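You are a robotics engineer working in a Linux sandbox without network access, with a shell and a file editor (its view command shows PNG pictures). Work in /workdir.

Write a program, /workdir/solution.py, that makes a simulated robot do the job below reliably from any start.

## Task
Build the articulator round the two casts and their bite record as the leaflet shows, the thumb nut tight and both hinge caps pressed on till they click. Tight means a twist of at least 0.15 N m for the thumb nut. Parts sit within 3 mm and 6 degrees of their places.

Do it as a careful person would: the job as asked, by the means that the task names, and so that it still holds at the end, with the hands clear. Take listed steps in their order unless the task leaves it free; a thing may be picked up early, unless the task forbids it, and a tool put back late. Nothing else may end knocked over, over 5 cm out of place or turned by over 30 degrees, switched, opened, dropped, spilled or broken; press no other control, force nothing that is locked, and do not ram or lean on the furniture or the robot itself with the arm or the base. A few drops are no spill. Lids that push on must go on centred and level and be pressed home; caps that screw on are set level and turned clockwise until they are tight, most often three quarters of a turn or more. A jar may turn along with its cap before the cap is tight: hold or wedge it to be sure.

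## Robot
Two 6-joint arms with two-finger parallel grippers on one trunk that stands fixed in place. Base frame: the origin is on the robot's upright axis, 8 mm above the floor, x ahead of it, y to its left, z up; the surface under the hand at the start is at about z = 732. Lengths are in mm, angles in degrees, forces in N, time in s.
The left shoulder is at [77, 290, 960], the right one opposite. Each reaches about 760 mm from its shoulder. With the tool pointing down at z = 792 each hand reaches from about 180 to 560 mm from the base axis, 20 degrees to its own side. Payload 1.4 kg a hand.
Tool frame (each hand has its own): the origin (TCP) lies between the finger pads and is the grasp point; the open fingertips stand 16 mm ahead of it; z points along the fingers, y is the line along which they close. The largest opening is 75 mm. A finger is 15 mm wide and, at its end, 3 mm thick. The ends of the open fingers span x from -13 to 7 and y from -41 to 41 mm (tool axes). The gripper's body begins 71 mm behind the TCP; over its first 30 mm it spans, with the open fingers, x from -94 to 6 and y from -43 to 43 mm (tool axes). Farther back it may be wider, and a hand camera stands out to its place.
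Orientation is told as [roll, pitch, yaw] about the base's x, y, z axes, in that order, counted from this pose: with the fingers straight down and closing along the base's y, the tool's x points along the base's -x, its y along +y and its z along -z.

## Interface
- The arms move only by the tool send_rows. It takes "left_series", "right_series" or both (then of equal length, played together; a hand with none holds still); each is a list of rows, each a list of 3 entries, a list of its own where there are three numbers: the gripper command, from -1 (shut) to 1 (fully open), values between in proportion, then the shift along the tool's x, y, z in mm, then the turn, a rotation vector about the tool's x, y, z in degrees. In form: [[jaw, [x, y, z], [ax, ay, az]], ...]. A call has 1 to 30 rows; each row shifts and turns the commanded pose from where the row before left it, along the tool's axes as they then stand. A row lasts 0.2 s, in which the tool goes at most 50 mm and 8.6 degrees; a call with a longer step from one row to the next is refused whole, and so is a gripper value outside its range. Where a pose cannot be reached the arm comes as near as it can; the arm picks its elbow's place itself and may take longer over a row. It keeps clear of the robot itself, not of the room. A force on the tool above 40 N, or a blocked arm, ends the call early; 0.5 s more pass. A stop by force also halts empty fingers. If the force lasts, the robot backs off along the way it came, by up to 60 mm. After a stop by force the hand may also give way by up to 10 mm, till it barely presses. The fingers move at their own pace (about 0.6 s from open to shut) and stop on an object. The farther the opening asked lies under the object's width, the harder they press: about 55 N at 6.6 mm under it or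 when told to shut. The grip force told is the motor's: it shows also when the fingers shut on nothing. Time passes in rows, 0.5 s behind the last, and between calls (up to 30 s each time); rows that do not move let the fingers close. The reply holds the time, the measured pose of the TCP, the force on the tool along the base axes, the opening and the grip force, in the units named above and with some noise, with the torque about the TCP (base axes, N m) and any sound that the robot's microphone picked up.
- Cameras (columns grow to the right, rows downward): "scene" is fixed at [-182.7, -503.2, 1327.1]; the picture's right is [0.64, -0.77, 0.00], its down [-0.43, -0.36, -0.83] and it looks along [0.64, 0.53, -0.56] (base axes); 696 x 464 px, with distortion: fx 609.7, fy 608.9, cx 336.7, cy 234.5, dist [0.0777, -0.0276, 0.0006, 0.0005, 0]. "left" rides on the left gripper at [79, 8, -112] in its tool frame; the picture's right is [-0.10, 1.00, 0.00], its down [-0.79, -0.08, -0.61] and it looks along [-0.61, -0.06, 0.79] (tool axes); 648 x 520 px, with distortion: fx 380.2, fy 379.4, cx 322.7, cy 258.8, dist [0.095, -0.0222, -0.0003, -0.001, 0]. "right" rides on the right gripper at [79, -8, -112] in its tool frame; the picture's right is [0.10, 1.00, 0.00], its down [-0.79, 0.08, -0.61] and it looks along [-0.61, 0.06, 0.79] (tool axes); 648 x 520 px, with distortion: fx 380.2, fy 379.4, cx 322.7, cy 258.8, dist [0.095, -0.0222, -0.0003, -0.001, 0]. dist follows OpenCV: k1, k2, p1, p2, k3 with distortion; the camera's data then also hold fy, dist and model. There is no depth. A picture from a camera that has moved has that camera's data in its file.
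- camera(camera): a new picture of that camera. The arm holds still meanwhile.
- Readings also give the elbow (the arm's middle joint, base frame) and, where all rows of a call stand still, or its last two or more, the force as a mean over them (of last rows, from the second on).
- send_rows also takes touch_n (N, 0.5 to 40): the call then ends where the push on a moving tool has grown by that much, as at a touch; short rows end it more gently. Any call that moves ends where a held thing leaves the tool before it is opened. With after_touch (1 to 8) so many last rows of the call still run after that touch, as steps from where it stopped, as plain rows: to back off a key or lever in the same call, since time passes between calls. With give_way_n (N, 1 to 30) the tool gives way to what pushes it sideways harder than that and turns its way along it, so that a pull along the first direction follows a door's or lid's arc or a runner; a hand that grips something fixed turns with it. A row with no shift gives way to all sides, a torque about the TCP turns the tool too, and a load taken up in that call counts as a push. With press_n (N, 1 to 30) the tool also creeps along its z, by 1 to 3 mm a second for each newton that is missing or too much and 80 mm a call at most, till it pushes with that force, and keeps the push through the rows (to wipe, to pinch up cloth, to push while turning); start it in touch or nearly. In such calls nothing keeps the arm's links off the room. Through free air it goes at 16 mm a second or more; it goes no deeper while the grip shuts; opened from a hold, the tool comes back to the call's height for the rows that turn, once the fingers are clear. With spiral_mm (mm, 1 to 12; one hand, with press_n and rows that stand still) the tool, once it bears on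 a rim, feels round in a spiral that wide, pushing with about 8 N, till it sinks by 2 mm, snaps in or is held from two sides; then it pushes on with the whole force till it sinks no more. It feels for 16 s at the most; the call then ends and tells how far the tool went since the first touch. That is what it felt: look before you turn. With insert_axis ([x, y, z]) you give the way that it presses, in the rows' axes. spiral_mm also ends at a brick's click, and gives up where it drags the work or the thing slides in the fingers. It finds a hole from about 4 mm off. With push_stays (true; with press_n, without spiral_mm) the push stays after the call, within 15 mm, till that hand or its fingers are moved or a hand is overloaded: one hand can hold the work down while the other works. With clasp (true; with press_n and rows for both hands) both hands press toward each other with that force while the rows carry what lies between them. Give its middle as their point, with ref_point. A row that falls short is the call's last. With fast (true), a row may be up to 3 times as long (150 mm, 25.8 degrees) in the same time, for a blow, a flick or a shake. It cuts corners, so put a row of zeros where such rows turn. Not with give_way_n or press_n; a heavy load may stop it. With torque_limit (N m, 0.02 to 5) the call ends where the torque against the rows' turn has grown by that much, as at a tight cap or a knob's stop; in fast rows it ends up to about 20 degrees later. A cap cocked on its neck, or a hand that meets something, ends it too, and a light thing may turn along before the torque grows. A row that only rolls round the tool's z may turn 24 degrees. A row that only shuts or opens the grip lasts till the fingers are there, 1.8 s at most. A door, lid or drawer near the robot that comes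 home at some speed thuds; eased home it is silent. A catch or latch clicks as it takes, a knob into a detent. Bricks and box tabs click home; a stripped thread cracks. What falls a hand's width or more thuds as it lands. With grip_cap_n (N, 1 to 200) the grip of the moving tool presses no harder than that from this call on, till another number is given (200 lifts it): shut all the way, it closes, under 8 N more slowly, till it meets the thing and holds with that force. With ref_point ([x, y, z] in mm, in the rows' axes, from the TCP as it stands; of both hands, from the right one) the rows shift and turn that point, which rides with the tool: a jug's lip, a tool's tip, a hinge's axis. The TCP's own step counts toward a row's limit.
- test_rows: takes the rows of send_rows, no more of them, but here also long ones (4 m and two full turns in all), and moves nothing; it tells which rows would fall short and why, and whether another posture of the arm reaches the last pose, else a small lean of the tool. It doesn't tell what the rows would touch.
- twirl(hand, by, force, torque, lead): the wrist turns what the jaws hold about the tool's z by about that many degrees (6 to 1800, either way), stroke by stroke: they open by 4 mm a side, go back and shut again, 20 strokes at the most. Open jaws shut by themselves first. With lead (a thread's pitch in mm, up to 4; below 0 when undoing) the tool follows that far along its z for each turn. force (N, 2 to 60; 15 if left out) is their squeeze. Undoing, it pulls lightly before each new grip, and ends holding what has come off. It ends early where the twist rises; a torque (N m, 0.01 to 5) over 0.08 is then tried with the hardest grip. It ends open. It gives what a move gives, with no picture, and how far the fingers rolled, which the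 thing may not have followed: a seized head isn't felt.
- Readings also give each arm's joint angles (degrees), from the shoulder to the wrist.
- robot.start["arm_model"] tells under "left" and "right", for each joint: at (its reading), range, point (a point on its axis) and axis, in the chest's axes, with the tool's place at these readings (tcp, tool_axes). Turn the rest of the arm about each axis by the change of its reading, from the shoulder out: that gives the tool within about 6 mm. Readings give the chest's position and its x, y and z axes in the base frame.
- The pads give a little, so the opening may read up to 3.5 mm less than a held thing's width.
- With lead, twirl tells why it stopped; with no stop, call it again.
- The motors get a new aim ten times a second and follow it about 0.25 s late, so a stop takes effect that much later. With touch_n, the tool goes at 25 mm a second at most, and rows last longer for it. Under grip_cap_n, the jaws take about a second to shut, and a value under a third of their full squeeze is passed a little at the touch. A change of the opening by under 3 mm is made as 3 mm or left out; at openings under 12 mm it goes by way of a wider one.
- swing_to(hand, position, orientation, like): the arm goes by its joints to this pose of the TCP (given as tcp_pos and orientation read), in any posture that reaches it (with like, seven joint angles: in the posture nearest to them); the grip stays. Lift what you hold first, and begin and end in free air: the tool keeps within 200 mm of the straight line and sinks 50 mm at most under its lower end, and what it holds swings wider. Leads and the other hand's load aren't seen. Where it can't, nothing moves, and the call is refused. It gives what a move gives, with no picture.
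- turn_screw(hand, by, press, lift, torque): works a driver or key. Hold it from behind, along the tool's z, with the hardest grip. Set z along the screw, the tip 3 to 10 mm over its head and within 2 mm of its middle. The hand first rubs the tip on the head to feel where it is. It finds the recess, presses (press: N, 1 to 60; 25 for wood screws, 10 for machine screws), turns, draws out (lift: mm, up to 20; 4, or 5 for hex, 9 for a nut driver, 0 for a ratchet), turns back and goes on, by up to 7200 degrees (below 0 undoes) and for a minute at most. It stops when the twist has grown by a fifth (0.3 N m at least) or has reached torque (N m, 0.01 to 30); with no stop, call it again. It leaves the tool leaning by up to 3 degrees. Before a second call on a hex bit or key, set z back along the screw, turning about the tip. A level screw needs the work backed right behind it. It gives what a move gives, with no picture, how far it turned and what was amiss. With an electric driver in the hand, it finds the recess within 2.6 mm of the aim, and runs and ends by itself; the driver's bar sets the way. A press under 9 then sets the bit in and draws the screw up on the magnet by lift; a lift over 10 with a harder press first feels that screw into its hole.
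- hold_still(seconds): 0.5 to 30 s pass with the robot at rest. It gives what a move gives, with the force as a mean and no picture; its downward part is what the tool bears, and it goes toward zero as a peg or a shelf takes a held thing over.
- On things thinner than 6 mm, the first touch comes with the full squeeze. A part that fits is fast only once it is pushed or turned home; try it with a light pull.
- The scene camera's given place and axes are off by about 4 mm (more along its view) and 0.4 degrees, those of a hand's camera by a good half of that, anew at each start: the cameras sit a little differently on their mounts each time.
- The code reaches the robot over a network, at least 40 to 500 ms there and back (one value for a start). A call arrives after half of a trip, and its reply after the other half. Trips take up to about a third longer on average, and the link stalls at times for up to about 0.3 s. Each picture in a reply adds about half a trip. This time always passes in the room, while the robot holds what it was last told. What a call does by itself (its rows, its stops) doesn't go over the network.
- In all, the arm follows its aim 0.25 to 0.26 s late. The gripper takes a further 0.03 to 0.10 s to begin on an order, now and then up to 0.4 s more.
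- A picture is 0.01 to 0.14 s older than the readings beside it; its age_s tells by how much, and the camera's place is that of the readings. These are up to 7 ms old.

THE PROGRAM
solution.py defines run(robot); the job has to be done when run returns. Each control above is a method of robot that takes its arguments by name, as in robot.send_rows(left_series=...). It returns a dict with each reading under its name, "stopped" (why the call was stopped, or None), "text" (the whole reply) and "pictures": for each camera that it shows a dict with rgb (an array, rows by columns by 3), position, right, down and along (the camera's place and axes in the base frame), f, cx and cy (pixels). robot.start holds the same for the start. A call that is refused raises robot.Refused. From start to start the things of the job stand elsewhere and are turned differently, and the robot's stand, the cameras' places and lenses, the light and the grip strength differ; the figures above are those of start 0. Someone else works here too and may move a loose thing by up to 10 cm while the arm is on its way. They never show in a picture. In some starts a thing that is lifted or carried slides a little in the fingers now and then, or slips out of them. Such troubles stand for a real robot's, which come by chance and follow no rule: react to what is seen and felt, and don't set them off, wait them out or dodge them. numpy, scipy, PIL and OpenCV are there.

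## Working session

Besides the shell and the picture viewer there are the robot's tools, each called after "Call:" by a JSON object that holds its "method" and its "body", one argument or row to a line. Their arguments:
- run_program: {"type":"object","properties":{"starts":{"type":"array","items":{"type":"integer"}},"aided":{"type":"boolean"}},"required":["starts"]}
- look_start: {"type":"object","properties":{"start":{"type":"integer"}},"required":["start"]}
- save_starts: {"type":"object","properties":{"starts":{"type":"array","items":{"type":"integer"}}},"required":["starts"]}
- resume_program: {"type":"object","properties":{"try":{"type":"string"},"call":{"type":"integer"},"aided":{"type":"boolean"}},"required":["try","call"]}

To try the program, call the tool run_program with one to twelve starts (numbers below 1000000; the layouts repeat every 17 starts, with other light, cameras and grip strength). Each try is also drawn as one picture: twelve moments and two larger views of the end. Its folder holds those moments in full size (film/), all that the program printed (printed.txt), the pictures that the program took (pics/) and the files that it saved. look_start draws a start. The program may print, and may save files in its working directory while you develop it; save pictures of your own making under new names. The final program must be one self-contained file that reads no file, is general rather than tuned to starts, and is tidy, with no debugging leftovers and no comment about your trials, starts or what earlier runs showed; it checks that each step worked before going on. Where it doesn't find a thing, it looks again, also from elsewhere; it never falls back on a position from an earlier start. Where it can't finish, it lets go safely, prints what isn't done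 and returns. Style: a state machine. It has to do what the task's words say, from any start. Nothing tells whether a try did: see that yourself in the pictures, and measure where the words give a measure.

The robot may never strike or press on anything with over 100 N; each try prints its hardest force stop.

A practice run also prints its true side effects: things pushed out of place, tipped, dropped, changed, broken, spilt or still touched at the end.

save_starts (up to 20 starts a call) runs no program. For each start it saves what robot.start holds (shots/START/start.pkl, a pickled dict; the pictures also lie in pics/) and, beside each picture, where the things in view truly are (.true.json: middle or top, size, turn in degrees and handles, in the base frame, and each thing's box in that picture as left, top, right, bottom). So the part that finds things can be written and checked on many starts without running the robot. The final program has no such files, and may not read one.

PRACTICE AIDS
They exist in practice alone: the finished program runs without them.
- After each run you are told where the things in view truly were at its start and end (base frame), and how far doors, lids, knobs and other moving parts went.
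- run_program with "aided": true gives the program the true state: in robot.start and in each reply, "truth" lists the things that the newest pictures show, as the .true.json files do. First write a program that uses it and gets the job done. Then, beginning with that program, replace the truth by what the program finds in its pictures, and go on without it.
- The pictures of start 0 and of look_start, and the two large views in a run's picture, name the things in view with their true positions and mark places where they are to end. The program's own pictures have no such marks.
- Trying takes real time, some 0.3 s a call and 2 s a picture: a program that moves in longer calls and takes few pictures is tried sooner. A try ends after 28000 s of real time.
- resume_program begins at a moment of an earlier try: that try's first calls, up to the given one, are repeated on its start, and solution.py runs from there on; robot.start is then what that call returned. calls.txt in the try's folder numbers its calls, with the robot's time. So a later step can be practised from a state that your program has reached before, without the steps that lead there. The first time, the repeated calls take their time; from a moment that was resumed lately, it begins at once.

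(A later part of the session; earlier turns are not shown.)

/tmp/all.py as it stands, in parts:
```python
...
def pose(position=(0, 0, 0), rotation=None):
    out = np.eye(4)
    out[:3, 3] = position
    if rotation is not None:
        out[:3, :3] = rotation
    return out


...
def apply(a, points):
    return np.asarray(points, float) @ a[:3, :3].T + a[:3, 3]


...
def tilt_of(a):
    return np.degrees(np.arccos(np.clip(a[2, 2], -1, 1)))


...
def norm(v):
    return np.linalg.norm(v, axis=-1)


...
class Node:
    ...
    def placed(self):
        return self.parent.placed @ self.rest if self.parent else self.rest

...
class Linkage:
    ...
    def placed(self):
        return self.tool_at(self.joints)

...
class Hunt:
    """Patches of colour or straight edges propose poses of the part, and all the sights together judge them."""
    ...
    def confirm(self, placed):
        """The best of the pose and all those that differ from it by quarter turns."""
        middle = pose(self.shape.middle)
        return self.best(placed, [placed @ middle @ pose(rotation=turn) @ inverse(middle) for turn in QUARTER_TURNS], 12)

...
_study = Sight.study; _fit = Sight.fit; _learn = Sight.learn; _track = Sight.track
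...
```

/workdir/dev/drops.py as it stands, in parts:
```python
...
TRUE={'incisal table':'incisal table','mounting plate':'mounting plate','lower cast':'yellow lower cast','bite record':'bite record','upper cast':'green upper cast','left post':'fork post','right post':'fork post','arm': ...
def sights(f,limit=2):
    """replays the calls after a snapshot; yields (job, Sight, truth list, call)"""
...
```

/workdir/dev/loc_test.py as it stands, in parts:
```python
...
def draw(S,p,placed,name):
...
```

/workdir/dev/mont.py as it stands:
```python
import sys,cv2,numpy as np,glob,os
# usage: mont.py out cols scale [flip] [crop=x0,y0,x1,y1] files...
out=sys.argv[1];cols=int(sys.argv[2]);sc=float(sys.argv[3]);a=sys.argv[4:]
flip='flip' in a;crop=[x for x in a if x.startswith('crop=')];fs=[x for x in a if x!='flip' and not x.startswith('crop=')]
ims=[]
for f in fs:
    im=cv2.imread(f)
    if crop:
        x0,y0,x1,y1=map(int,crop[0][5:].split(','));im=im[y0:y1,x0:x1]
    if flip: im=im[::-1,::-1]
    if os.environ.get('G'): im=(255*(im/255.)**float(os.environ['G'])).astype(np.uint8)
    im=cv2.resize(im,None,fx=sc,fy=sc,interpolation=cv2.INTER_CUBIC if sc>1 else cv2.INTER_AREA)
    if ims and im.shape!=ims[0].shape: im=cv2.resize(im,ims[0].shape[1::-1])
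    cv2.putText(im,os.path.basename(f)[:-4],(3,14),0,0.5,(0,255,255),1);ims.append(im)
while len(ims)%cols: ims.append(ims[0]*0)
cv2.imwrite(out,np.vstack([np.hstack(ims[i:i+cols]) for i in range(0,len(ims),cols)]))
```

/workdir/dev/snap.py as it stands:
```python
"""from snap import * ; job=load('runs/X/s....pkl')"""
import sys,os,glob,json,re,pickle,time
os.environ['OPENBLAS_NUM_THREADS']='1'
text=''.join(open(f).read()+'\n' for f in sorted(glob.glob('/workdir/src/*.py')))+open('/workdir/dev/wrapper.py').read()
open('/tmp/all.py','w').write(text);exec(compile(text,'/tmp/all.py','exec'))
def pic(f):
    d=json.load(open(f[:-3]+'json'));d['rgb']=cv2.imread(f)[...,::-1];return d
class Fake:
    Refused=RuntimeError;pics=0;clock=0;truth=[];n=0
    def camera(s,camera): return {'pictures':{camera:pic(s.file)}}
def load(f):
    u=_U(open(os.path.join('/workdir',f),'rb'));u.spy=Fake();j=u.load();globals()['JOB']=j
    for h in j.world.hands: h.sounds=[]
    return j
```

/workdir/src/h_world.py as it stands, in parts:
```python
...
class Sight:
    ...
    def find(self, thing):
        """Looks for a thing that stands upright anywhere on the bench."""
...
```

```bash
cd /workdir && cat src/b_shape.py src/c_parts.py
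```

```text
# ---------------------------------------------------------------------------
# Shapes: unions of convex solids, with the edges that a camera can see
# ---------------------------------------------------------------------------

def rectangle(x0, x1, half_y, y=0.0):
    return np.array([[x0, y - half_y], [x1, y - half_y], [x1, y + half_y], [x0, y + half_y]], float)


def circle(radius, x=0.0, y=0.0, n=32):
    angles = np.arange(n) * 2 * np.pi / n
    return np.c_[x + radius * np.cos(angles), y + radius * np.sin(angles)]


def mirrored(half):
    """An outline from its left half, given from the rear to the front."""
    return np.array(list(half) + [(x, -y) for x, y in reversed(half) if y], float)


def halfspaces(points):
    return np.unique(ConvexHull(points).equations.round(5), axis=0)


def outside(solids, points):
    """How far, at least, each point is from the convex solids."""
    return np.min([(points @ planes[:, :3].T + planes[:, 3]).max(-1) for planes in solids], 0, initial=np.inf)


def hidden(solids, eye, points, slack=0.4):
    """Which points have one of the convex solids between them and the eye."""
    out = np.zeros(len(points), bool)
    rays = points - eye
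    for planes in solids:
        start = planes[:, :3] @ eye + planes[:, 3] + slack
        rate = rays @ planes[:, :3].T
        rate[np.abs(rate) < 1e-9] = 1e-9
        t = -start / rate
        enter = np.where(rate < 0, t, 0).max(1)
        out |= enter < np.where(rate > 0, t, 1).min(1).clip(None, 1)
    return out


class Shape:
    """Its edges under the height shade lie in its own shadow, and count only where it is seen from below."""

    def __init__(self, spacing=2.0, colour=None, shade=-np.inf):
        self.spacing, self.colour, self.shade = spacing, colour, shade
        self.solids, self.corners = [], []
        self.samples = np.zeros((0, 16))

    def edge(self, a, b, n1, n2, radius, crease, weight, sunk=0.0):
        """Samples of an edge between two faces, rounded off by the radius, perhaps sunk into a solid."""
        length = norm(b - a)
        count = max(1, int(round((length - 2) / self.spacing)))
        margin = min(1.0 / length, 0.5)
        along = margin + (1 - 2 * margin) * (np.arange(count) + 0.5) / count
        core = a + along[:, None] * (b - a) - radius * (n1 + n2) / (1 + n1 @ n2)
        weight *= min(1.0, length / count / self.spacing)
        rest = np.r_[(b - a) / length, n1, n2, radius, crease * weight, weight, sunk]
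        self.samples = np.vstack([self.samples, np.c_[core, np.tile(rest, (count, 1))]])

    def solid(self, points):
        self.solids.append(halfspaces(points))
        self.corners.append(np.asarray(points, float))
        return self

    def prism(self, outline, z0, z1, radius=0.0, top=1.0, side=1.0, foot=1.0, crease=0.3, at=np.eye(4)):
        """An upright prism; top, side and foot are the weights of those edges."""
        n, axes = len(outline), at[:3, :3]
        low, high = (apply(at, np.c_[outline, np.full(n, z)]) for z in (z0, z1))
        normals = np.cross(unit(np.roll(low, -1, 0) - low), axes[:, 2])
        for i in range(n):
            j = (i + 1) % n
            if top:
                self.edge(high[i], high[j], axes[:, 2], normals[i], radius, crease, top)
            if foot:
                self.edge(low[i], low[j], -axes[:, 2], normals[i], radius, crease, foot)
            if side:
                sharp = normals[i - 1] @ normals[i] < 0.9
                self.edge(low[i], high[i], normals[i - 1], normals[i], radius * sharp, crease * sharp, side)
        return self.solid(np.vstack([low, high]))

    def hole(self, outline, z, weight=0.5, sunk=0.0, face=UP):
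        rim = np.c_[outline, np.full(len(outline), z)] - sunk * face
        for a, b in zip(rim, np.roll(rim, -1, 0)):
            self.edge(a, b, face, np.cross(UP, unit(b - a)), 0.0, 1.0, weight, sunk)
        return self

    def contour(self, points, outward, toward, weight=1.0):
        """A line that is an outline for any eye lying roughly in the direction toward."""
            side = unit(np.cross(b - a, toward))
            side *= np.sign(side @ outward)
            front = unit(np.cross(side, b - a))
            self.edge(a, b, unit(front + 0.1 * side), unit(0.1 * side - front), 0.0, 0.0, weight)
        return self

    def box(self):
        corners = np.vstack(self.corners)
        return np.array([corners.min(0), corners.max(0)])

    @property
    def middle(self):
        return self.box.mean(0)

    def radius(self):
        return norm(np.vstack(self.corners) - self.middle).max()

    def skin(self):
        """Some points all over the shape."""
        points = np.vstack(self.corners + [self.samples[:, :3]])
        return points[np.unique(np.round(points / 8), axis=0, return_index=True)[1]]

    def lying(self, rotation):
        """The pose in which the shape, turned so, touches a level top with its middle over the origin."""
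        x, y, _ = rotation @ self.middle
        return pose((-x, -y, -(np.vstack(self.corners) @ rotation[2]).min()), rotation)

    def footings(self):
        """The outward directions of the faces that it can rest on without tipping, the steadiest first."""
        centre = np.average([corners.mean(0) for corners in self.corners], 0,
                            [ConvexHull(corners).volume for corners in self.corners])
        planes = halfspaces(np.vstack(self.corners))
        heights = -planes @ np.r_[centre, 1]
        feet = np.c_[centre + heights[:, None] * planes[:, :3], np.ones(len(planes))]
        return [planes[i, :3] for i in np.argsort(heights) if (planes @ feet[i]).max() < 0.002]

    def seen_from(self, eye):
        """Points, outward directions and weights of the edges seen from the eye."""
        s = self.samples
        to_eye = unit(eye - s[:, :3])
        facing1, facing2 = (s[:, 6:9] * to_eye).sum(1), (s[:, 9:12] * to_eye).sum(1)
        contour = facing1 * facing2 < 0
        weight = np.where(contour, s[:, 14], s[:, 13] * (np.minimum(facing1, facing2) > 0.2))
        keep = (weight > 0) & ((s[:, 2] > self.shade) | (eye[2] < self.shade))
        s, to_eye, contour, weight = s[keep], to_eye[keep], contour[keep], weight[keep]
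        middle = unit(s[:, 6:9] + s[:, 9:12])
        across = unit(np.cross(s[:, 3:6], to_eye))
        across *= np.where((across * middle).sum(1) < 0, -1, 1)[:, None]
        points = s[:, :3] + s[:, 12:13] * np.where(contour[:, None], across, middle)
        lifted = points + (0.3 + 0.5 * s[:, 12:13]) * middle + 1.5 * to_eye + s[:, 15:] * s[:, 6:9]
        keep = ~hidden(self.solids, eye, lifted, 0.05)
        return points[keep], s[keep, 3:6], across[keep], weight[keep], (contour & (s[:, 15] == 0))[keep]


# ---------------------------------------------------------------------------
# The gripper
# ---------------------------------------------------------------------------

WIDE_OPEN, HALF_OPEN, SPARE_OPENING = 75.0, 42.0, 16.0
PAD = np.array([0.0, 0.0, 10.0])
FINGER_OUTER = np.array([(6.0, 2.8, 14.3), (6.16, 7.53, -12.72), (6.4, 23.14, -50.6)])
FINGER_INNER = np.array([(5.4, 0.03, 14.46), (-5.13, 0.0, 14.52), (-18.7, 0.08, -0.82), (-45.8, 1.96, -30.6)])
FINGER_SECTIONS = ((15, -5.3, 0, 2.8), (-13, -30, 0.5, 7.5), (-55, -69, 2, 25), (-70, -84, 2, 25))


def finger_outlines(gap):
    shape = Shape(1.5)
    for side in (1, -1):
        outer, inner = ((line + [0, gap / 2, 0]) * [1, side, 1] for line in (FINGER_OUTER, FINGER_INNER))
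        toward = unit(np.array([79, -side * gap / 2, -100.0]))
        tip = np.array([outer[0] + [0, 0.6 * side, 0.58], inner[0] + [0, -0.6 * side, 0.58]])
        shape.contour(outer, [0, side, 0], toward).contour(tip, UP, toward, 3).contour(inner, [0, -side, 0], toward)
    return shape


@functools.lru_cache(maxsize=None)
def gripper_shape(gap):
    shape = Shape()
    for side in (1, -1):
        for pair in zip(FINGER_SECTIONS, FINGER_SECTIONS[1:]):
            shape.solid([(x, side * (gap / 2 + y), z) for z, back, *ys in pair for x in (6.2, back) for y in ys])
    return shape.solid(list(itertools.product((-94, 6), (-50, 50), (-100, -67))))


# ---------------------------------------------------------------------------
# The parts. Each has its origin under its middle, x toward the hinge, z up
# ---------------------------------------------------------------------------

CAST = mirrored([(28.5, 29), (-1.5, 29), (-22.5, 19), (-28.5, 0)])
TEETH_OUTSIDE = mirrored([(18, 26.9), (0, 23.2), (-14, 17.7), (-20.7, 8), (-22.3, 0)])
TEETH_INSIDE = mirrored([(17, 15), (0, 11), (-10, 8), (-15, 4), (-17, 0)])


def frame_shape():
    shape = Shape(3).prism(rectangle(47.6, 84, 74), 3.2, 28, 1.9, foot=0.7)
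    shape.prism(rectangle(-30, 48.6, 36), 3.2, 18.3, 1.9, foot=0.7)
    shape.prism(rectangle(-84, -29, 20), 3.2, 18.4, 1.9, foot=0.7)
    shape.hole(rectangle(-12.3, 29.3, 16.45), 18.3, 0.3, 1.6).hole(circle(9.7, -63.1), 18.4, 0.3, 1.7)
    for y in (55.1, -55.1):
        shape.hole(rectangle(57.5, 74.1, 6.5, y), 28, 0.3, 1.5)
    return shape


def incisal_table_shape():
    shape = Shape(shade=6.9).prism(circle(15), 7, 22, 1).prism(circle(9), 0, 7, top=0, crease=0.5)
    return shape.hole(circle(7.9), 22, 0.3).hole(circle(4.9), 22, 0.3, 3.2)


def plate_shape():
    shape = Shape(2, "blue", 7.9).prism(rectangle(-27, 27, 27), 8, 20, 1.7)
    shape.prism(rectangle(-20, 20, 16), 0, 8, 1, top=0, side=0.3, foot=0.3, crease=1)
    return shape.hole(rectangle(-18.7, 18.7, 14.5), 20, 0.3, 1.8)


def with_teeth(shape, roots, tips):
    for a, b, c, d in zip(TEETH_OUTSIDE, TEETH_OUTSIDE[1:], TEETH_INSIDE, TEETH_INSIDE[1:]):
        shape.solid([(*corner, z) for corner in (a, b, c, d) for z in (roots, tips)])
        a, b = np.r_[a, tips], np.r_[b, tips]
        shape.edge(a, b, np.sign(tips - roots) * UP, np.cross(unit(b - a), UP), 2.6, 0, 0.3)
    return shape


def lower_cast_shape():
    shape = Shape(2, "yellow", 7.9).prism(CAST, 8, 23.4, 0.5, crease=0.5)
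    return with_teeth(shape.prism(rectangle(-18, 18, 14), 0, 8, top=0, side=0.3, foot=0.3, crease=1), 23.4, 39.1)


def record_shape():
    outline = mirrored([(24, 31.4), (-0.3, 27.1), (-17, 18.2), (-23.9, 7.3)])
    return Shape(2, "purple").prism(outline, 0, 11, 0.1, crease=0.2)


def upper_cast_shape():
    shape = with_teeth(Shape(2, "green", 16).prism(CAST, 16.5, 36, 0.5, crease=0.5), 16.5, 0)
    shape.prism(circle(2.95, 0.6, n=16), 46, 59.6, foot=0, top=0.3, side=0.3)
    return shape.prism(circle(3, 19.6, n=16), 41.6, 42.6, foot=0, side=0, top=0.2, crease=1)


def post_shape():
    shape = Shape().prism(rectangle(-11, 11, 9), 20, 96, 1.3, crease=0.5, foot=0.5)
    shape.prism(rectangle(-8, 8, 6), 0, 20, 0.5, top=0, side=0.5, foot=0.3)
    angles = np.linspace(-1.05, 1.05, 8)
    for side in (1, -1):
        shape.prism(side * 9 * np.c_[np.cos(angles), np.sin(angles)], 96, 112, foot=0, top=0.3, side=0.6)
    return shape


def arm_shape():
    shape = Shape().prism(rectangle(-75, 60, 12.9), 0.4, 12, 1.25, foot=0.5, crease=0.25)
    shape.prism(rectangle(59.5, 74.8, 45), 0.2, 11.9, 0.8, foot=0.5, crease=0.25)
    for ends in ((45, 66.5), (-66.5, -45)):
        shape.prism(circle(3.65, n=16), *ends, top=0.3, side=0.3, foot=0.3, crease=0, at=pose((67, 0, 6), rot("x", -90)))
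    for radius, x in ((3.8, 29), (3.8, 10), (4.5, -61.3)):
        shape.hole(circle(radius, x, n=16), 12, 1.5)
    return shape


def nut_shape():
    return Shape().prism(circle(12.3), 0, 13.3).hole(circle(11.35), 14.4).hole(circle(3.15, n=16), 14.4, 1)


def cap_shape():
    return Shape(2, "red").prism(circle(13.9), 0, 14.9, 0.6, crease=0).hole(circle(9.2), 0, 1, 0.1, -UP)


def pin_shape():
    shape = Shape().prism(circle(8.9), 94, 114, 0.8, crease=0)
    return shape.prism(circle(4, n=16), 0, 95, top=0, foot=0, side=0.7)


def leaflet_shape():
    board = pose((-96, 0, 2), rot("y", -60))
    shape = Shape(8).prism(rectangle(0, 297, 210), -3.5, 0, crease=0, at=board)
    lines = [[(x, -201, 0), (x, 201, 0)] for x in (7.5, 93, 180, 266.5)]
    lines += [[(7.5, y, 0), (266.5, y, 0)] for y in (-201, -101, 0, 101, 201)]
    for line in lines:
        shape.contour(apply(board, line), [1, 1, 1], board[:3, 2], 0.5)
    return shape.prism(rectangle(-90, 96, 200), 0, 3, top=0, side=0, foot=0)


@dataclass(frozen=True)
class Grip:
    """The fingers close across the part, turned by yaw, at x, on a band round the height level; their tips go down to low."""
    width: float
    level: float
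    low: float
    x: float = 0.0
    yaw: float = 0.0
    cost: float = 0.0

    @property
    def opening(self):
        return min(self.width + SPARE_OPENING, WIDE_OPEN)


def both_ways(*grips):
    return tuple(replace(grip, yaw=grip.yaw + turn) for grip in grips for turn in (0, 180))


@dataclass(frozen=True, eq=False)
class Kind:
    shape: Shape
    colour: str = None
    period: float = 360.0       # the turn after which it looks the same; ROUND for any turn
    grips: tuple = ()
    squeeze: float = 25.0       # N
    mouth: float = 8.0          # how far above its seat it first meets what takes it
    lead: tuple = (0, 0, 0)     # the point of it that goes in first
    proud: float = 3.5          # how far above its seat it may stand when it is let go
    play: float = 0.6           # how far it tends to lie off the middle of what takes it
    reversible: bool = False    # whether it is the same upside down
    twins: tuple = ()           # other poses in which it looks nearly the same

    def stances(self):
        """The different ways in which it can lie on the bench, upright first."""
        turns = [rot("z", yaw) @ rot("x", flip) for yaw in np.arange(0, 360, self.period)
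                 for flip in ((0, 180) if self.reversible else (0,))]
        downs = [-UP]
        for down in self.shape.footings:
            if cdist([turn @ down for turn in turns], downs).min() > 0.15:
                downs.append(down)
        return [self.shape.lying(rot("y", np.degrees(np.arccos(-z))) @ rot("z", -np.degrees(np.arctan2(y, x))))
                for x, y, z in downs]

    def yaws(self, stance, step):
        return np.arange(0, self.period if abs(stance[2, 2]) > 0.999 else 360, step)


ROUND = 15.0
FRAME = Kind(frame_shape(), "black")
LEAFLET = Kind(leaflet_shape(), twins=(upright(0, 100.5, 0, 0), upright(0, -100.5, 0, 0)))
STAND = Kind(Shape(3, "wood").prism(rectangle(-25, 25, 75), 0.2, 30, 1.5), "wood", 180)
INCISAL_TABLE = Kind(incisal_table_shape(), "ivory", ROUND, (Grip(30, 14.5, 10),), mouth=7)
PLATE = Kind(plate_shape(), "blue", 180, (Grip(54, 14, 10.5), Grip(54, 14, 10.5, yaw=90, cost=0.3)),
             twins=(upright(0, 0, 0, 90),))
LOWER_CAST = Kind(lower_cast_shape(), "yellow", 360, both_ways(Grip(58, 16, 11, x=7), Grip(57, 16, 11, yaw=90, cost=1)), 35)
RECORD = Kind(record_shape(), "purple", 360, both_ways(Grip(48, 5.5, 2.2, yaw=90), Grip(59, 5.5, 2.2, x=8, cost=1)),
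              15, 3.5, proud=1.8, play=np.inf, reversible=True)
UPPER_CAST = Kind(upper_cast_shape(), "green", 360, both_ways(Grip(58, 26, 20, x=7), Grip(57, 26, 20, yaw=90, cost=1)),
                  35, 3.5, proud=1.8, play=np.inf)
POST = Kind(post_shape(), None, 180, (Grip(18, 78, 72), Grip(22, 78, 72, yaw=90)), 40, 20, proud=8)
ARM = Kind(arm_shape(), None, 360, both_ways(Grip(26, 6, 2.5, x=19)), 50, 24, (10, 0, 0), 3.2, reversible=True)
NUT = Kind(nut_shape(), "brass", ROUND, (Grip(24, 7, 3),), 35, 12, proud=8.5, reversible=True)
CAP = Kind(cap_shape(), "red", ROUND, (Grip(27, 7.5, 3.5),), 30, 8, proud=4.2)
PIN = Kind(pin_shape(), None, ROUND, (Grip(18, 104, 97),), 35, 88, proud=5)

# The leaflet's steps: each part's name and kind, its seat on the frame, and what it goes onto.
STEPS = (
    ("incisal table", INCISAL_TABLE, (-62.8, 0, 10.3), "frame"),
    ("mounting plate", PLATE, (8.8, 0, 10), "frame"),
    ("lower cast", LOWER_CAST, (8.5, 0, 22), "mounting plate"),
    ("bite record", RECORD, (6, 0, 58.5), "lower cast"),
    ("upper cast", UPPER_CAST, (8.5, 0, 65.5), "bite record"),
    ("left post", POST, (66, 55, 8), "frame"),
    ("right post", POST, (66, -55, 8), "frame"),
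    ("arm", ARM, (-1, 0, 102), "upper cast"),
    ("thumb nut", NUT, (9, 0, 114), "upper cast"),
    ("left cap", CAP, (66, 55, 115.3), "left post"),
    ("right cap", CAP, (66, -55, 115.3), "right post"),
    ("incisal pin", PIN, (-62.3, 0, 26), "arm"),
)
IN_STAND = {"left post": (0, 50, 10), "right post": (0, -50, 10), "incisal pin": (0, 0, 5)}
```

```bash
cd /workdir && ls runs/043_start55/v08[6-9]*.jpg runs/043_start55/v09[0-2]*.jpg | tr '\n' ' '; python3 dev/mont.py /tmp/m.png 3 0.8 runs/043_start55/v0898.jpg runs/043_start55/v0903.jpg runs/043_start55/v0907.jpg; cat dev/drops.py; cat dev/hunt_dbg.py
```

```text
runs/043_start55/v0860.jpg runs/043_start55/v0862.jpg runs/043_start55/v0867.jpg runs/043_start55/v0875.jpg runs/043_start55/v0877.jpg runs/043_start55/v0880.jpg runs/043_start55/v0882.jpg runs/043_start55/v0884.jpg runs/043_start55/v0886.jpg runs/043_start55/v0890.jpg runs/043_start55/v0893.jpg runs/043_start55/v0898.jpg runs/043_start55/v0903.jpg runs/043_start55/v0907.jpg runs/043_start55/v0912.jpg runs/043_start55/v0914.jpg runs/043_start55/v0917.jpg runs/043_start55/v0919.jpg runs/043_start55/v0921.jpg runs/043_start55/v0923.jpg runs/043_start55/v0927.jpg """list of the drop cases of run 024: (run, call, part name, [(call, hand, file, truth)])"""
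from snap import *
TRUE={'incisal table':'incisal table','mounting plate':'mounting plate','lower cast':'yellow lower cast','bite record':'bite record','upper cast':'green upper cast','left post':'fork post','right post':'fork post','arm':'articulator arm','thumb nut':'thumb nut','left cap':'hinge cap','right cap':'hinge cap','incisal pin':'incisal pin'}
def sights(f,limit=2):
    """replays the calls after a snapshot; yields (job, Sight, truth list, call)"""
    d=os.path.dirname(f);n=int(os.path.basename(f)[1:5]);calls=pickle.load(open(d+'/calls.pkl','rb'))
    first=int(open(d+'/log.txt').readline().split('#')[1].split()[0])
    files=[f for f in sorted(glob.glob(d+'/pics/*.png'),key=lambda f:int(os.path.basename(f).split('_')[0])) if '/000_' not in f]
    files=files[-sum(c[0]=='camera' for c in calls):]
    j=load(f);w=j.world;k=sum(c[0]=='camera' for c in calls[:n-first]);got=0
    for i,(what,a,rep) in list(enumerate(calls))[n-first:]:
        w.robot.n=first+i+1
        if what!='camera': getattr(w,a.get('hand') or ('left' if 'left_series' in a else 'right')).take(rep);continue
        w.robot.file=files[k];k+=1;h=getattr(w,a['camera']);yield j,Sight(w,h,h.picture()),rep.get('truth',[]),first+i+1
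        got+=1
        if got==limit: return
"""hunt_dbg.py run part-name: stage by stage"""
from drops import *
import snap
def case(d,name):
    for f in sorted(glob.glob(f'/workdir/runs/{d}/s*_search.pkl')):
        if load(f).part.name==name: break
    S=[];T=[]
    for j,s,truth,n in sights(f,4):
        p=j.part;p.fallen=True;s.fits={};s.learned={};snap._study(s);S.append(s);T+=truth
    w=j.world
    off=np.median([x['centre']-q.middle for x in T for q in w.things if q.found and q.name.split()[-1]==x['name'].split()[-1] and norm(x['centre']-q.middle)<35] or [np.zeros(3)],0)
    t=min([x for x in T if x['name']==TRUE[p.name] and not any(q.found and norm(q.middle+off-x['centre'])<14 for q in w.parts)],key=lambda x:norm(x['centre']-off-p.middle))
    return w,p,S,t['centre']-off,t
if __name__=='__main__':
  for d,name in zip(sys.argv[1::2],sys.argv[2::2]):
    w,p,S,c,t=case(d,name);H=Hunt(w,p,S)
    print(d,name,'leaflet',w.leaflet.found,apply(inverse(w.leaflet.placed),c).round(),'open',H.in_the_open(c),'tilt',t['tilt'],[w.leaflet in s.confirmed for s in S])
    print(' lines',[int(norm(l.mean(0)-c)) for l in H.lines()])
    sl=sorted(map(H.slide,H.by_edges()),key=lambda x:-x[0])
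    print(' slid',[(i,round(s,2),int(norm(apply(a,p.shape.middle)-c)),int(tilt_of(a))) for i,(s,a) in enumerate(sl) if i<4 or norm(apply(a,p.shape.middle)-c)<12][:12])
    for s,a in [x for x in sl if norm(apply(x[1],p.shape.middle)-c)<12][:5]:
        e,b=H.judge(a);print('  ',round(s,2),int(e),(apply(b,p.shape.middle)-c).round(),int(tilt_of(b)))
```

View /tmp/m.png

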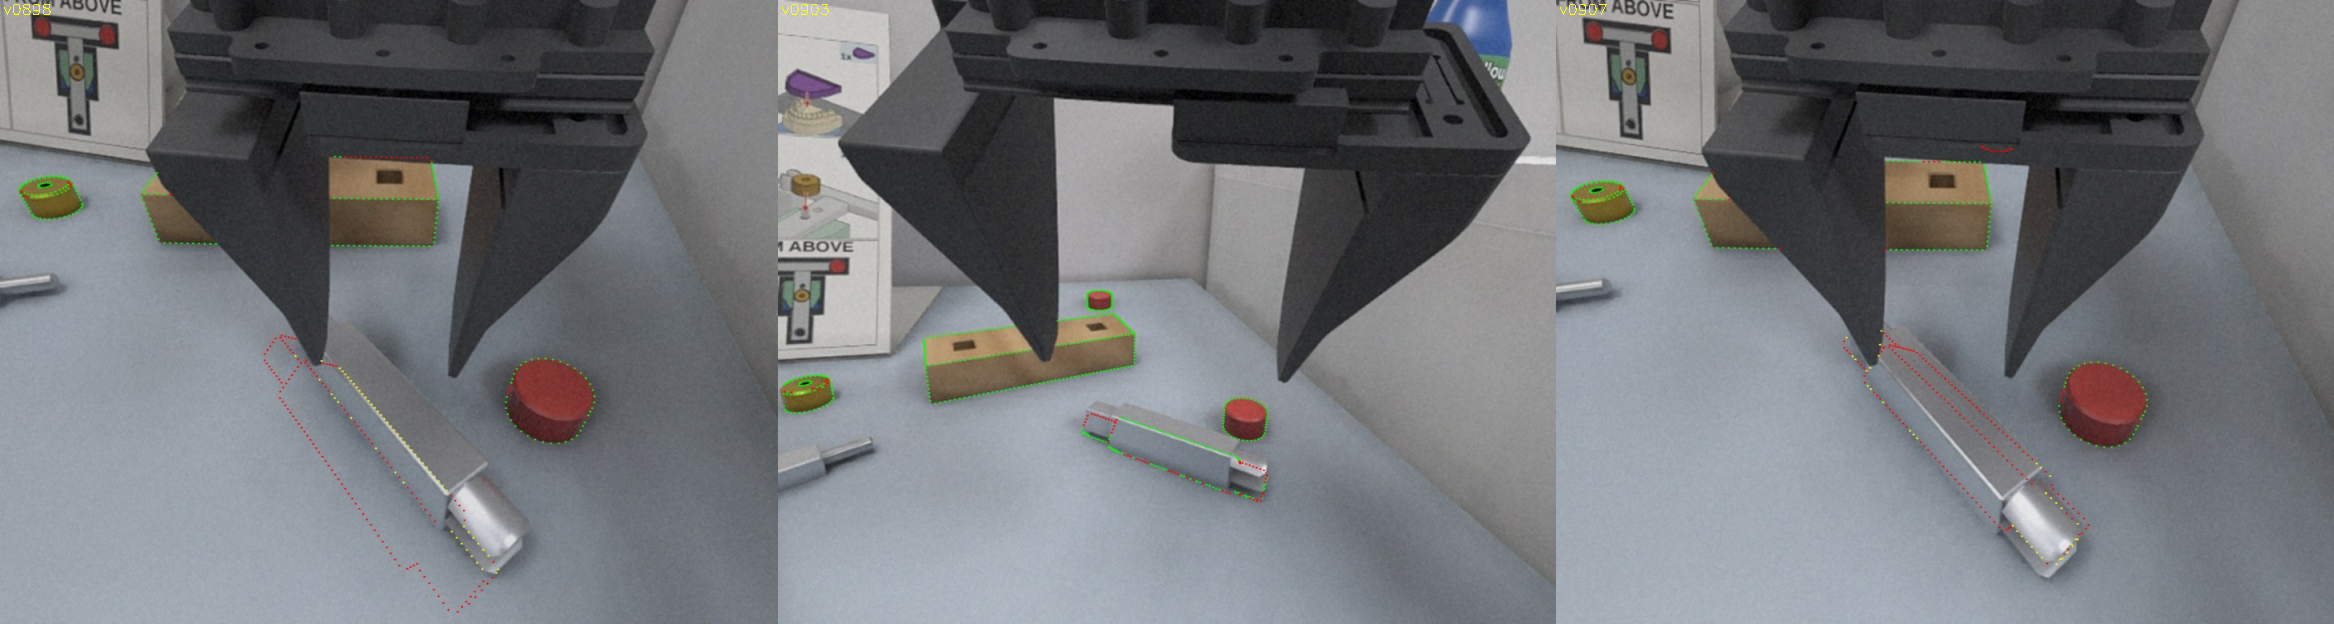

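```bash
cd /workdir && cat dev/hunt_test.py; cat dev/snap.py; cat dev/ed.py; cat src/f_belief.py; ls runs/043_start*/s*_search.pkl | wc -l; ls runs/028_start*/s*_search.pkl | wc -l; ls runs | sed 's/_start.*//' | uniq -c | tail -25 | tr '\n' ' '; df -h /workdir | tail -1
```

```text
"""hunt_test.py runs... [only=name]: Hunt.find on the search snapshots"""
from drops import *
from loc_test import draw
import snap
only=[a[5:] for a in sys.argv if a.startswith('only=')]
for d in [a for a in sys.argv[1:] if '=' not in a]:
    done=set()
    for f in sorted(glob.glob(f'/workdir/{d}/s*_search.pkl')):
        p=load(f).part
        if p.name in done or only and not any(o in p.name for o in only): continue
        done.add(p.name);S=[];T=[]
        for j,s,truth,n in sights(f,4):
            p=j.part;p.fallen=True;s.fits={};s.learned={};snap._study(s);S.append(s);T+=truth
        w=j.world;t0=time.time();H=Hunt(w,p,S);at=H.find();name='%s_%s'%(d[5:8]+d[14:],p.name[0]+p.name.split()[-1][:4])
        off=np.median([x['centre']-q.middle for x in T for q in w.things if q.found and q.name.split()[-1]==x['name'].split()[-1] and norm(x['centre']-q.middle)<35] or [np.zeros(3)],0)
        mid=p.middle if at is None else apply(at,p.shape.middle)
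        t=min([x for x in T if x['name']==TRUE[p.name] and not any(q.found and norm(q.middle+off-x['centre'])<14 for q in w.parts)],key=lambda x:norm(x['centre']-off-mid),default=None)
        if at is not None: ev=H.judge(at)[0]
        if not t: print(name,'no truth',at is not None);continue
        good=at is not None and norm(mid+off-t['centre'])<16 and abs(wrap(tilt_of(at)-t['tilt'],360))*(abs(180-tilt_of(at)-t['tilt'])>6 or not p.kind.reversible)<6
        print(name,'OK' if good else 'BAD','t%d'%t['tilt'],*(((mid+off-t['centre']).round(),'t%.0f ev%.0f'%(tilt_of(at),ev)) if at is not None else ()),'%.0fs'%(time.time()-t0),flush=True)
        p.found=at is not None;draw(S,p,at if p.found else pose(t['centre']-off-p.shape.middle),name)
"""from snap import * ; job=load('runs/X/s....pkl')"""
import sys,os,glob,json,re,pickle,time
os.environ['OPENBLAS_NUM_THREADS']='1'
text=''.join(open(f).read()+'\n' for f in sorted(glob.glob('/workdir/src/*.py')))+open('/workdir/dev/wrapper.py').read()
open('/tmp/all.py','w').write(text);exec(compile(text,'/tmp/all.py','exec'))
def pic(f):
    d=json.load(open(f[:-3]+'json'));d['rgb']=cv2.imread(f)[...,::-1];return d
class Fake:
    Refused=RuntimeError;pics=0;clock=0;truth=[];n=0
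    def camera(s,camera): return {'pictures':{camera:pic(s.file)}}
def load(f):
    u=_U(open(os.path.join('/workdir',f),'rb'));u.spy=Fake();j=u.load();globals()['JOB']=j
    for h in j.world.hands: h.sounds=[]
    return j
def _path(p): return '/workdir/'+(p if '/' in p else 'src/'+p)+('' if p.endswith('.py') else '.py')
def sub(p,a,b):
    s=open(_path(p)).read()
    if s.count(a)!=1: return print('EDIT FAILED',p,s.count(a),a[:70])
    open(_path(p),'w').write(s.replace(a,b))
def between(p,a,b,new):
    """replaces from a up to (not including) b; b None = end of file"""
    s=open(_path(p)).read()
    if s.count(a)!=1 or (b and b not in s[s.index(a)+1:]): return print('EDIT FAILED',p,s.count(a),a[:70])
    i=s.index(a);j=s.index(b,i+1) if b else len(s)
    open(_path(p),'w').write(s[:i]+new+s[j:])
# ---------------------------------------------------------------------------
# What is known: one Kalman filter over the arms' errors and all poses
# ---------------------------------------------------------------------------

class Belief:
    def __init__(self):
        self.slots, self.doubt = {}, np.zeros((0, 0))

    def loosen(self, node, doubt, keep=0.0):
        """Forgets what is known of a node but for the share keep, and adds the doubt."""
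        if node not in self.slots:
            self.slots[node] = slice(len(self.doubt), len(self.doubt) + len(doubt))
            self.doubt = np.pad(self.doubt, (0, len(doubt)))
        slot = self.slots[node]
        self.doubt[slot] *= keep
        self.doubt[:, slot] *= keep
        self.doubt[slot, slot] += doubt

    def relation(self, observer, node):
        """The node's pose in the observer's axes, and its slopes with respect to all errors."""
        slopes = np.zeros((6, len(self.doubt)))
        for sign, end in ((1, node), (-1, observer)):
            for link, slope in end.slopes():
                slopes[:, self.slots[link]] += sign * slope
        placed = node.placed
        return inverse(observer.placed) @ placed, adjoint(inverse(placed)) @ slopes

    def expect(self, observer, node):
        at, slopes = self.relation(observer, node)
        return at, slopes @ self.doubt @ slopes.T

    def learn(self, observer, node, at, information, pull=0.0, floor=0.0):
        total = np.zeros(len(self.doubt))
        for _ in range(2):
            expected, slopes = self.relation(observer, node)
            shared = self.doubt @ slopes.T
            gain = shared @ np.linalg.inv(np.eye(6) + information @ (slopes @ shared + floor))
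            step = gain @ (information @ (to_twist(inverse(expected) @ at) + slopes @ total) + pull) - total
            for link, slot in self.slots.items():
                link.correct(step[slot])
            total += step
        self.doubt -= gain @ information @ shared.T
        self.doubt = (self.doubt + self.doubt.T) / 2


class Node:
    """A pose that rides on a parent's pose."""

    def __init__(self, belief, parent, rest, doubt):
        self.belief = belief
        self.attach(parent, rest, doubt)

    def attach(self, parent, rest, doubt):
        self.parent, self.rest = parent, rest
        self.belief.loosen(self, doubt)

    @property
    def placed(self):
        return self.parent.placed @ self.rest if self.parent else self.rest

    def slopes(self):
        return [(self, adjoint(self.placed))] + (self.parent.slopes() if self.parent else [])

    def correct(self, step):
        self.rest = self.rest @ from_twist(step)


class Errors:
    def __init__(self, belief, values, deviations):
        self.values = np.array(values, float)
        belief.loosen(self, np.diag(np.square(deviations)))

    def correct(self, step):
        self.values += step


JOINT_OFFSET = (0.6, 0.6, 0.8, 2.5, 2.5, 3.0)
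JOINT_SAG = np.array([0, 0.2, 0, 0.3, 0, 0])
JOINT_PLAY = np.array([0.12, 0.05, 0.02, 0.03, 0.08, 0.05])
JOINT_WOBBLE = np.array([0.07, 0.08, 0.1, 0.15, 0.15, 0.2])


class Linkage:
    """Where an arm's tool truly is, from the motors' readings."""

    def __init__(self, belief, hand, joints):
        self.belief, self.hand, self.joints, self.play = belief, hand, joints, np.zeros(6)
        self.base = Errors(belief, np.zeros(3), np.full(3, 8.0))
        self.offset = Errors(belief, np.zeros(6), JOINT_OFFSET)
        self.sag = Errors(belief, JOINT_SAG, np.full(6, 0.3))
        self.wobble = Errors(belief, np.zeros(6), JOINT_WOBBLE)

    def follow(self, joints):
        step = joints - self.joints
        self.joints, self.play = joints, np.clip(self.play - step, -JOINT_PLAY, JOINT_PLAY)
        keep = 0.97 * np.exp(-np.abs(step).sum() / 40)
        self.wobble.values *= keep
        self.belief.loosen(self.wobble, np.diag(JOINT_WOBBLE ** 2) * (1 - keep ** 2), keep)

    def error(self, joints):
        return self.offset.values + self.sag.values * levers(joints) + self.wobble.values + self.play

    def tool_at(self, joints):
        return shifted(forward(self.hand, joints + self.error(joints)), self.base.values)

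    def joints_for(self, tool):
        joints = backward(self.hand, shifted(tool, -self.base.values))
        return joints - self.error(joints - self.offset.values)

    @property
    def placed(self):
        return self.tool_at(self.joints)

    def twists(self, joints):
        """The tool's twist in the base's axes for a degree of each joint."""
        points, axes, _ = chain(self.hand, joints + self.error(joints))
        return np.radians(np.c_[np.cross(points + self.base.values, axes), axes].T)

    def slopes(self):
        twists = self.twists(self.joints)
        return [(self.base, np.eye(6, 3)), (self.offset, twists), (self.wobble, twists),
                (self.sag, twists * levers(self.joints))]


42
28
      6 015       1 016       1 017       1 018       1 019       1 020       6 021       1 022       1 023       4 024       9 025       4 026       1 027       4 028       5 029       8 030      10 031       1 032       1 033       1 034       1 035       1 036       8 037       8 042       6 043 /dev/vda        252G   12G   70G  15% /
```

```bash
cd /workdir && cat > dev/hunt2.py <<'EOF'
"""hunt2.py i/n runs...: Hunt.find + confirm on all search snapshots (8 pictures)"""
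from drops import *
from loc_test import draw
import snap
i0,n0=map(int,sys.argv[1].split('/'))
only=[a[5:] for a in sys.argv if a.startswith('only=')]
fs=[f for d in sys.argv[2:] if '=' not in d for f in sorted(glob.glob(f'/workdir/runs/{d}*/s*_search.pkl'))]
for f in fs[i0::n0]:
    p=load(f).part
    name=f.split('/')[3].replace('start','')+'_'+os.path.basename(f)[1:5]+'_'+p.name[0]+p.name.split()[-1][:4]
    if not p.parent or only and not any(o in name for o in only): continue
    S=[];T=[];t0=time.time();at=None;first=None
    for j,s,truth,n in sights(f,8):
        p=j.part;p.fallen=True;p.found=False;s.fits={};s.learned={};snap._study(s);S.append(s);w=j.world
        if len(S)<=4: T+=truth
        if len(S)==4:
            first=at=Hunt(w,p,S).find()
            if at is None: break
    if at is not None: at=Hunt(w,p,S).confirm(at)
    off=np.median([x['centre']-q.middle for x in T for q in w.things if q.found and q.name.split()[-1]==x['name'].split()[-1] and norm(x['centre']-q.middle)<35] or [np.zeros(3)],0)
    mid=p.middle if at is None else apply(at,p.shape.middle)
    t=min([x for x in T if x['name']==TRUE[p.name] and not any(q.found and norm(q.middle+off-x['centre'])<14 for q in w.parts)],key=lambda x:norm(x['centre']-off-mid),default=None)
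    if not t: print(name,'no truth',first is not None,at is not None,flush=True);continue
    dt=0 if at is None else min(abs(tilt_of(at)-t['tilt']),abs(180-tilt_of(at)-t['tilt']) if p.kind.reversible else 999)
    good=at is not None and norm(mid+off-t['centre'])<5 and dt<4
    print(name,'OK ' if good else 'BAD','t%d'%t['tilt'],*(((mid+off-t['centre']).round(),'dt%.0f low%.1f'%(dt,apply(at,p.shape.skin)[:,2].min()-w.bench.placed[2,3])) if at is not None else (first is not None,)),'%.0fs'%(time.time()-t0),flush=True)
    p.found=at is not None;draw(S[-4:],p,at if p.found else pose(t['centre']-off-p.shape.middle),name)
EOF
cat dev/py; grep -n "def draw" -A12 dev/loc_test.py; ls runs/029_start*/s*_search.pkl | wc -l
(dev/py hunt2.py 0/2 043 > /tmp/h0.txt 2>&1 & dev/py hunt2.py 1/2 043 > /tmp/h1.txt 2>&1; wait); sort /tmp/h0.txt /tmp/h1.txt
```

```text
#!/bin/bash
cd /workdir/dev; PYTHONPATH=/workdir/dev:$PYTHONPATH exec python3 "$@"
9:def draw(S,p,placed,name):
10-    ims=[]
11-    for s in S:
12-        im=(255*(s.view.rgb[...,::-1]/255.)**.75).astype(np.uint8);at=inverse(s.eye)@placed;c=s.view.project(apply(at,p.shape.middle));r=p.shape.radius*380/at[2,3]*1.3+15
13-        M=np.array([[-130/r,0,130+c[0]*130/r],[0,-130/r,130+c[1]*130/r]]);im=cv2.warpAffine(im,M,(260,260),flags=cv2.INTER_CUBIC)
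14-        if p.found:
15-            for q in Outline(s.view,p.shape,at,s.screens(p,at),None).pixels: cv2.circle(im,tuple(int(v) for v in M@np.r_[q,1]),0,(0,255,0),-1)
16-        cv2.putText(im,name,(3,12),0,.4,(0,255,255));ims.append(im)
17-    cv2.imwrite('/tmp/rp/loc_%s.png'%name,np.hstack(ims))
18-if __name__=='__main__':
19-  for run in [a for a in sys.argv[1:] if '=' not in a]:
20-    for f in sorted(glob.glob(f'/workdir/runs/024_start{run}/s*_dropped.pkl')):
21-        S=[];T=[]
20
043_51_0087_mplat OK  t5 [-1.  0.  1.] dt1 low16.2 19s
043_51_0198_breco OK  t23 [-1.  0.  1.] dt0 low0.1 24s
043_51_0306_lpost OK  t68 [ 0. -0. -1.] dt1 low-1.3 37s
043_51_0344_lpost OK  t69 [-0. -1. -1.] dt1 low-1.3 39s
043_51_0726_aarm OK  t0 [ 1.  1. -1.] dt1 low-2.7 63s
043_51_1099_lcap OK  t0 [-1. -1. -0.] dt1 low-2.8 13s
043_52_0088_mplat OK  t0 [ 4.  1. -0.] dt0 low-0.7 21s
043_52_0157_lcast OK  t0 [ 4.  1. -1.] dt0 low-1.1 31s
043_52_0298_lpost OK  t90 [ 2.  0. -0.] dt0 low-1.1 34s
043_52_0383_rpost BAD t90 [-3. -4.  0.] dt0 low-0.5 26s
043_52_0439_rpost OK  t90 [-2.  2.  0.] dt0 low-1.0 25s
043_52_0661_aarm OK  t9 [2. 2. 0.] dt0 low-1.1 62s
043_52_1072_lcap OK  t90 [-3. -1. -0.] dt2 low-1.0 12s
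043_52_1239_rcap OK  t90 [-4. -0.  0.] dt0 low-0.4 9s
043_55_0056_itabl OK  t50 [ 2. -0. -1.] dt1 low-1.5 10s
043_55_0233_mplat BAD t0 [ 5.  1. -0.] dt0 low-0.9 12s
043_55_0328_breco OK  t0 [2. 2. 1.] dt0 low-0.9 26s
043_55_0487_breco OK  t0 [ 3.  0. -1.] dt0 low-2.9 13s
043_55_0572_ucast BAD t138 False 8s
043_55_0872_rpost BAD t90 [-1.  1. -5.] dt1 low-10.6 27s
043_55_0908_rpost BAD t90 [ 0. -0. -6.] dt2 low-12.6 22s
043_55_0944_rpost BAD t90 [-1.  0. -6.] dt3 low-12.7 21s
043_55_0979_rpost BAD t90 [-1.  1. -6.] dt1 low-10.8 19s
043_57_0054_itabl OK  t0 [2. 2. 1.] dt0 low0.1 10s
043_57_0120_mplat OK  t11 [1. 0. 1.] dt0 low12.6 21s
043_57_0190_lcast OK  t0 [ 2.  1. -1.] dt0 low-2.0 20s
043_57_0228_lcast OK  t90 [2. 3. 0.] dt0 low-0.4 25s
043_57_0341_breco BAD t180 False 4s
043_57_0494_breco BAD t180 False 4s
043_57_0647_breco BAD t180 False 4s
043_58_0059_itabl OK  t50 [0. 1. 1.] dt1 low-0.5 15s
043_58_0230_ucast OK  t137 [0. 1. 1.] dt0 low-0.3 21s
043_58_0291_ucast OK  t90 [ 2.  1. -0.] dt1 low-1.7 22s
043_58_0317_ucast OK  t90 [ 1.  0. -0.] dt0 low-1.2 22s
043_58_0436_lpost OK  t90 [ 1.  1. -1.] dt0 low-2.3 33s
043_58_0566_aarm OK  t0 [0. 0. 1.] dt1 low-0.9 58s
043_58_1045_rcap OK  t0 [-1. -0. -0.] dt1 low-2.0 14s
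043_60_0125_lcast OK  t0 [-3. -0.  0.] dt1 low-0.5 20s
043_60_0189_breco OK  t0 [-4.  0.  2.] dt1 low1.0 14s
043_60_0454_tnut OK  t90 [ 1.  0. -0.] dt2 low-0.5 14s
043_60_1394_rcap BAD t0 [ 3. -0. -3.] dt16 low-7.1 9s
043_60_1503_ipin OK  t6 [ 0. -1. -0.] dt0 low19.7 23s
```

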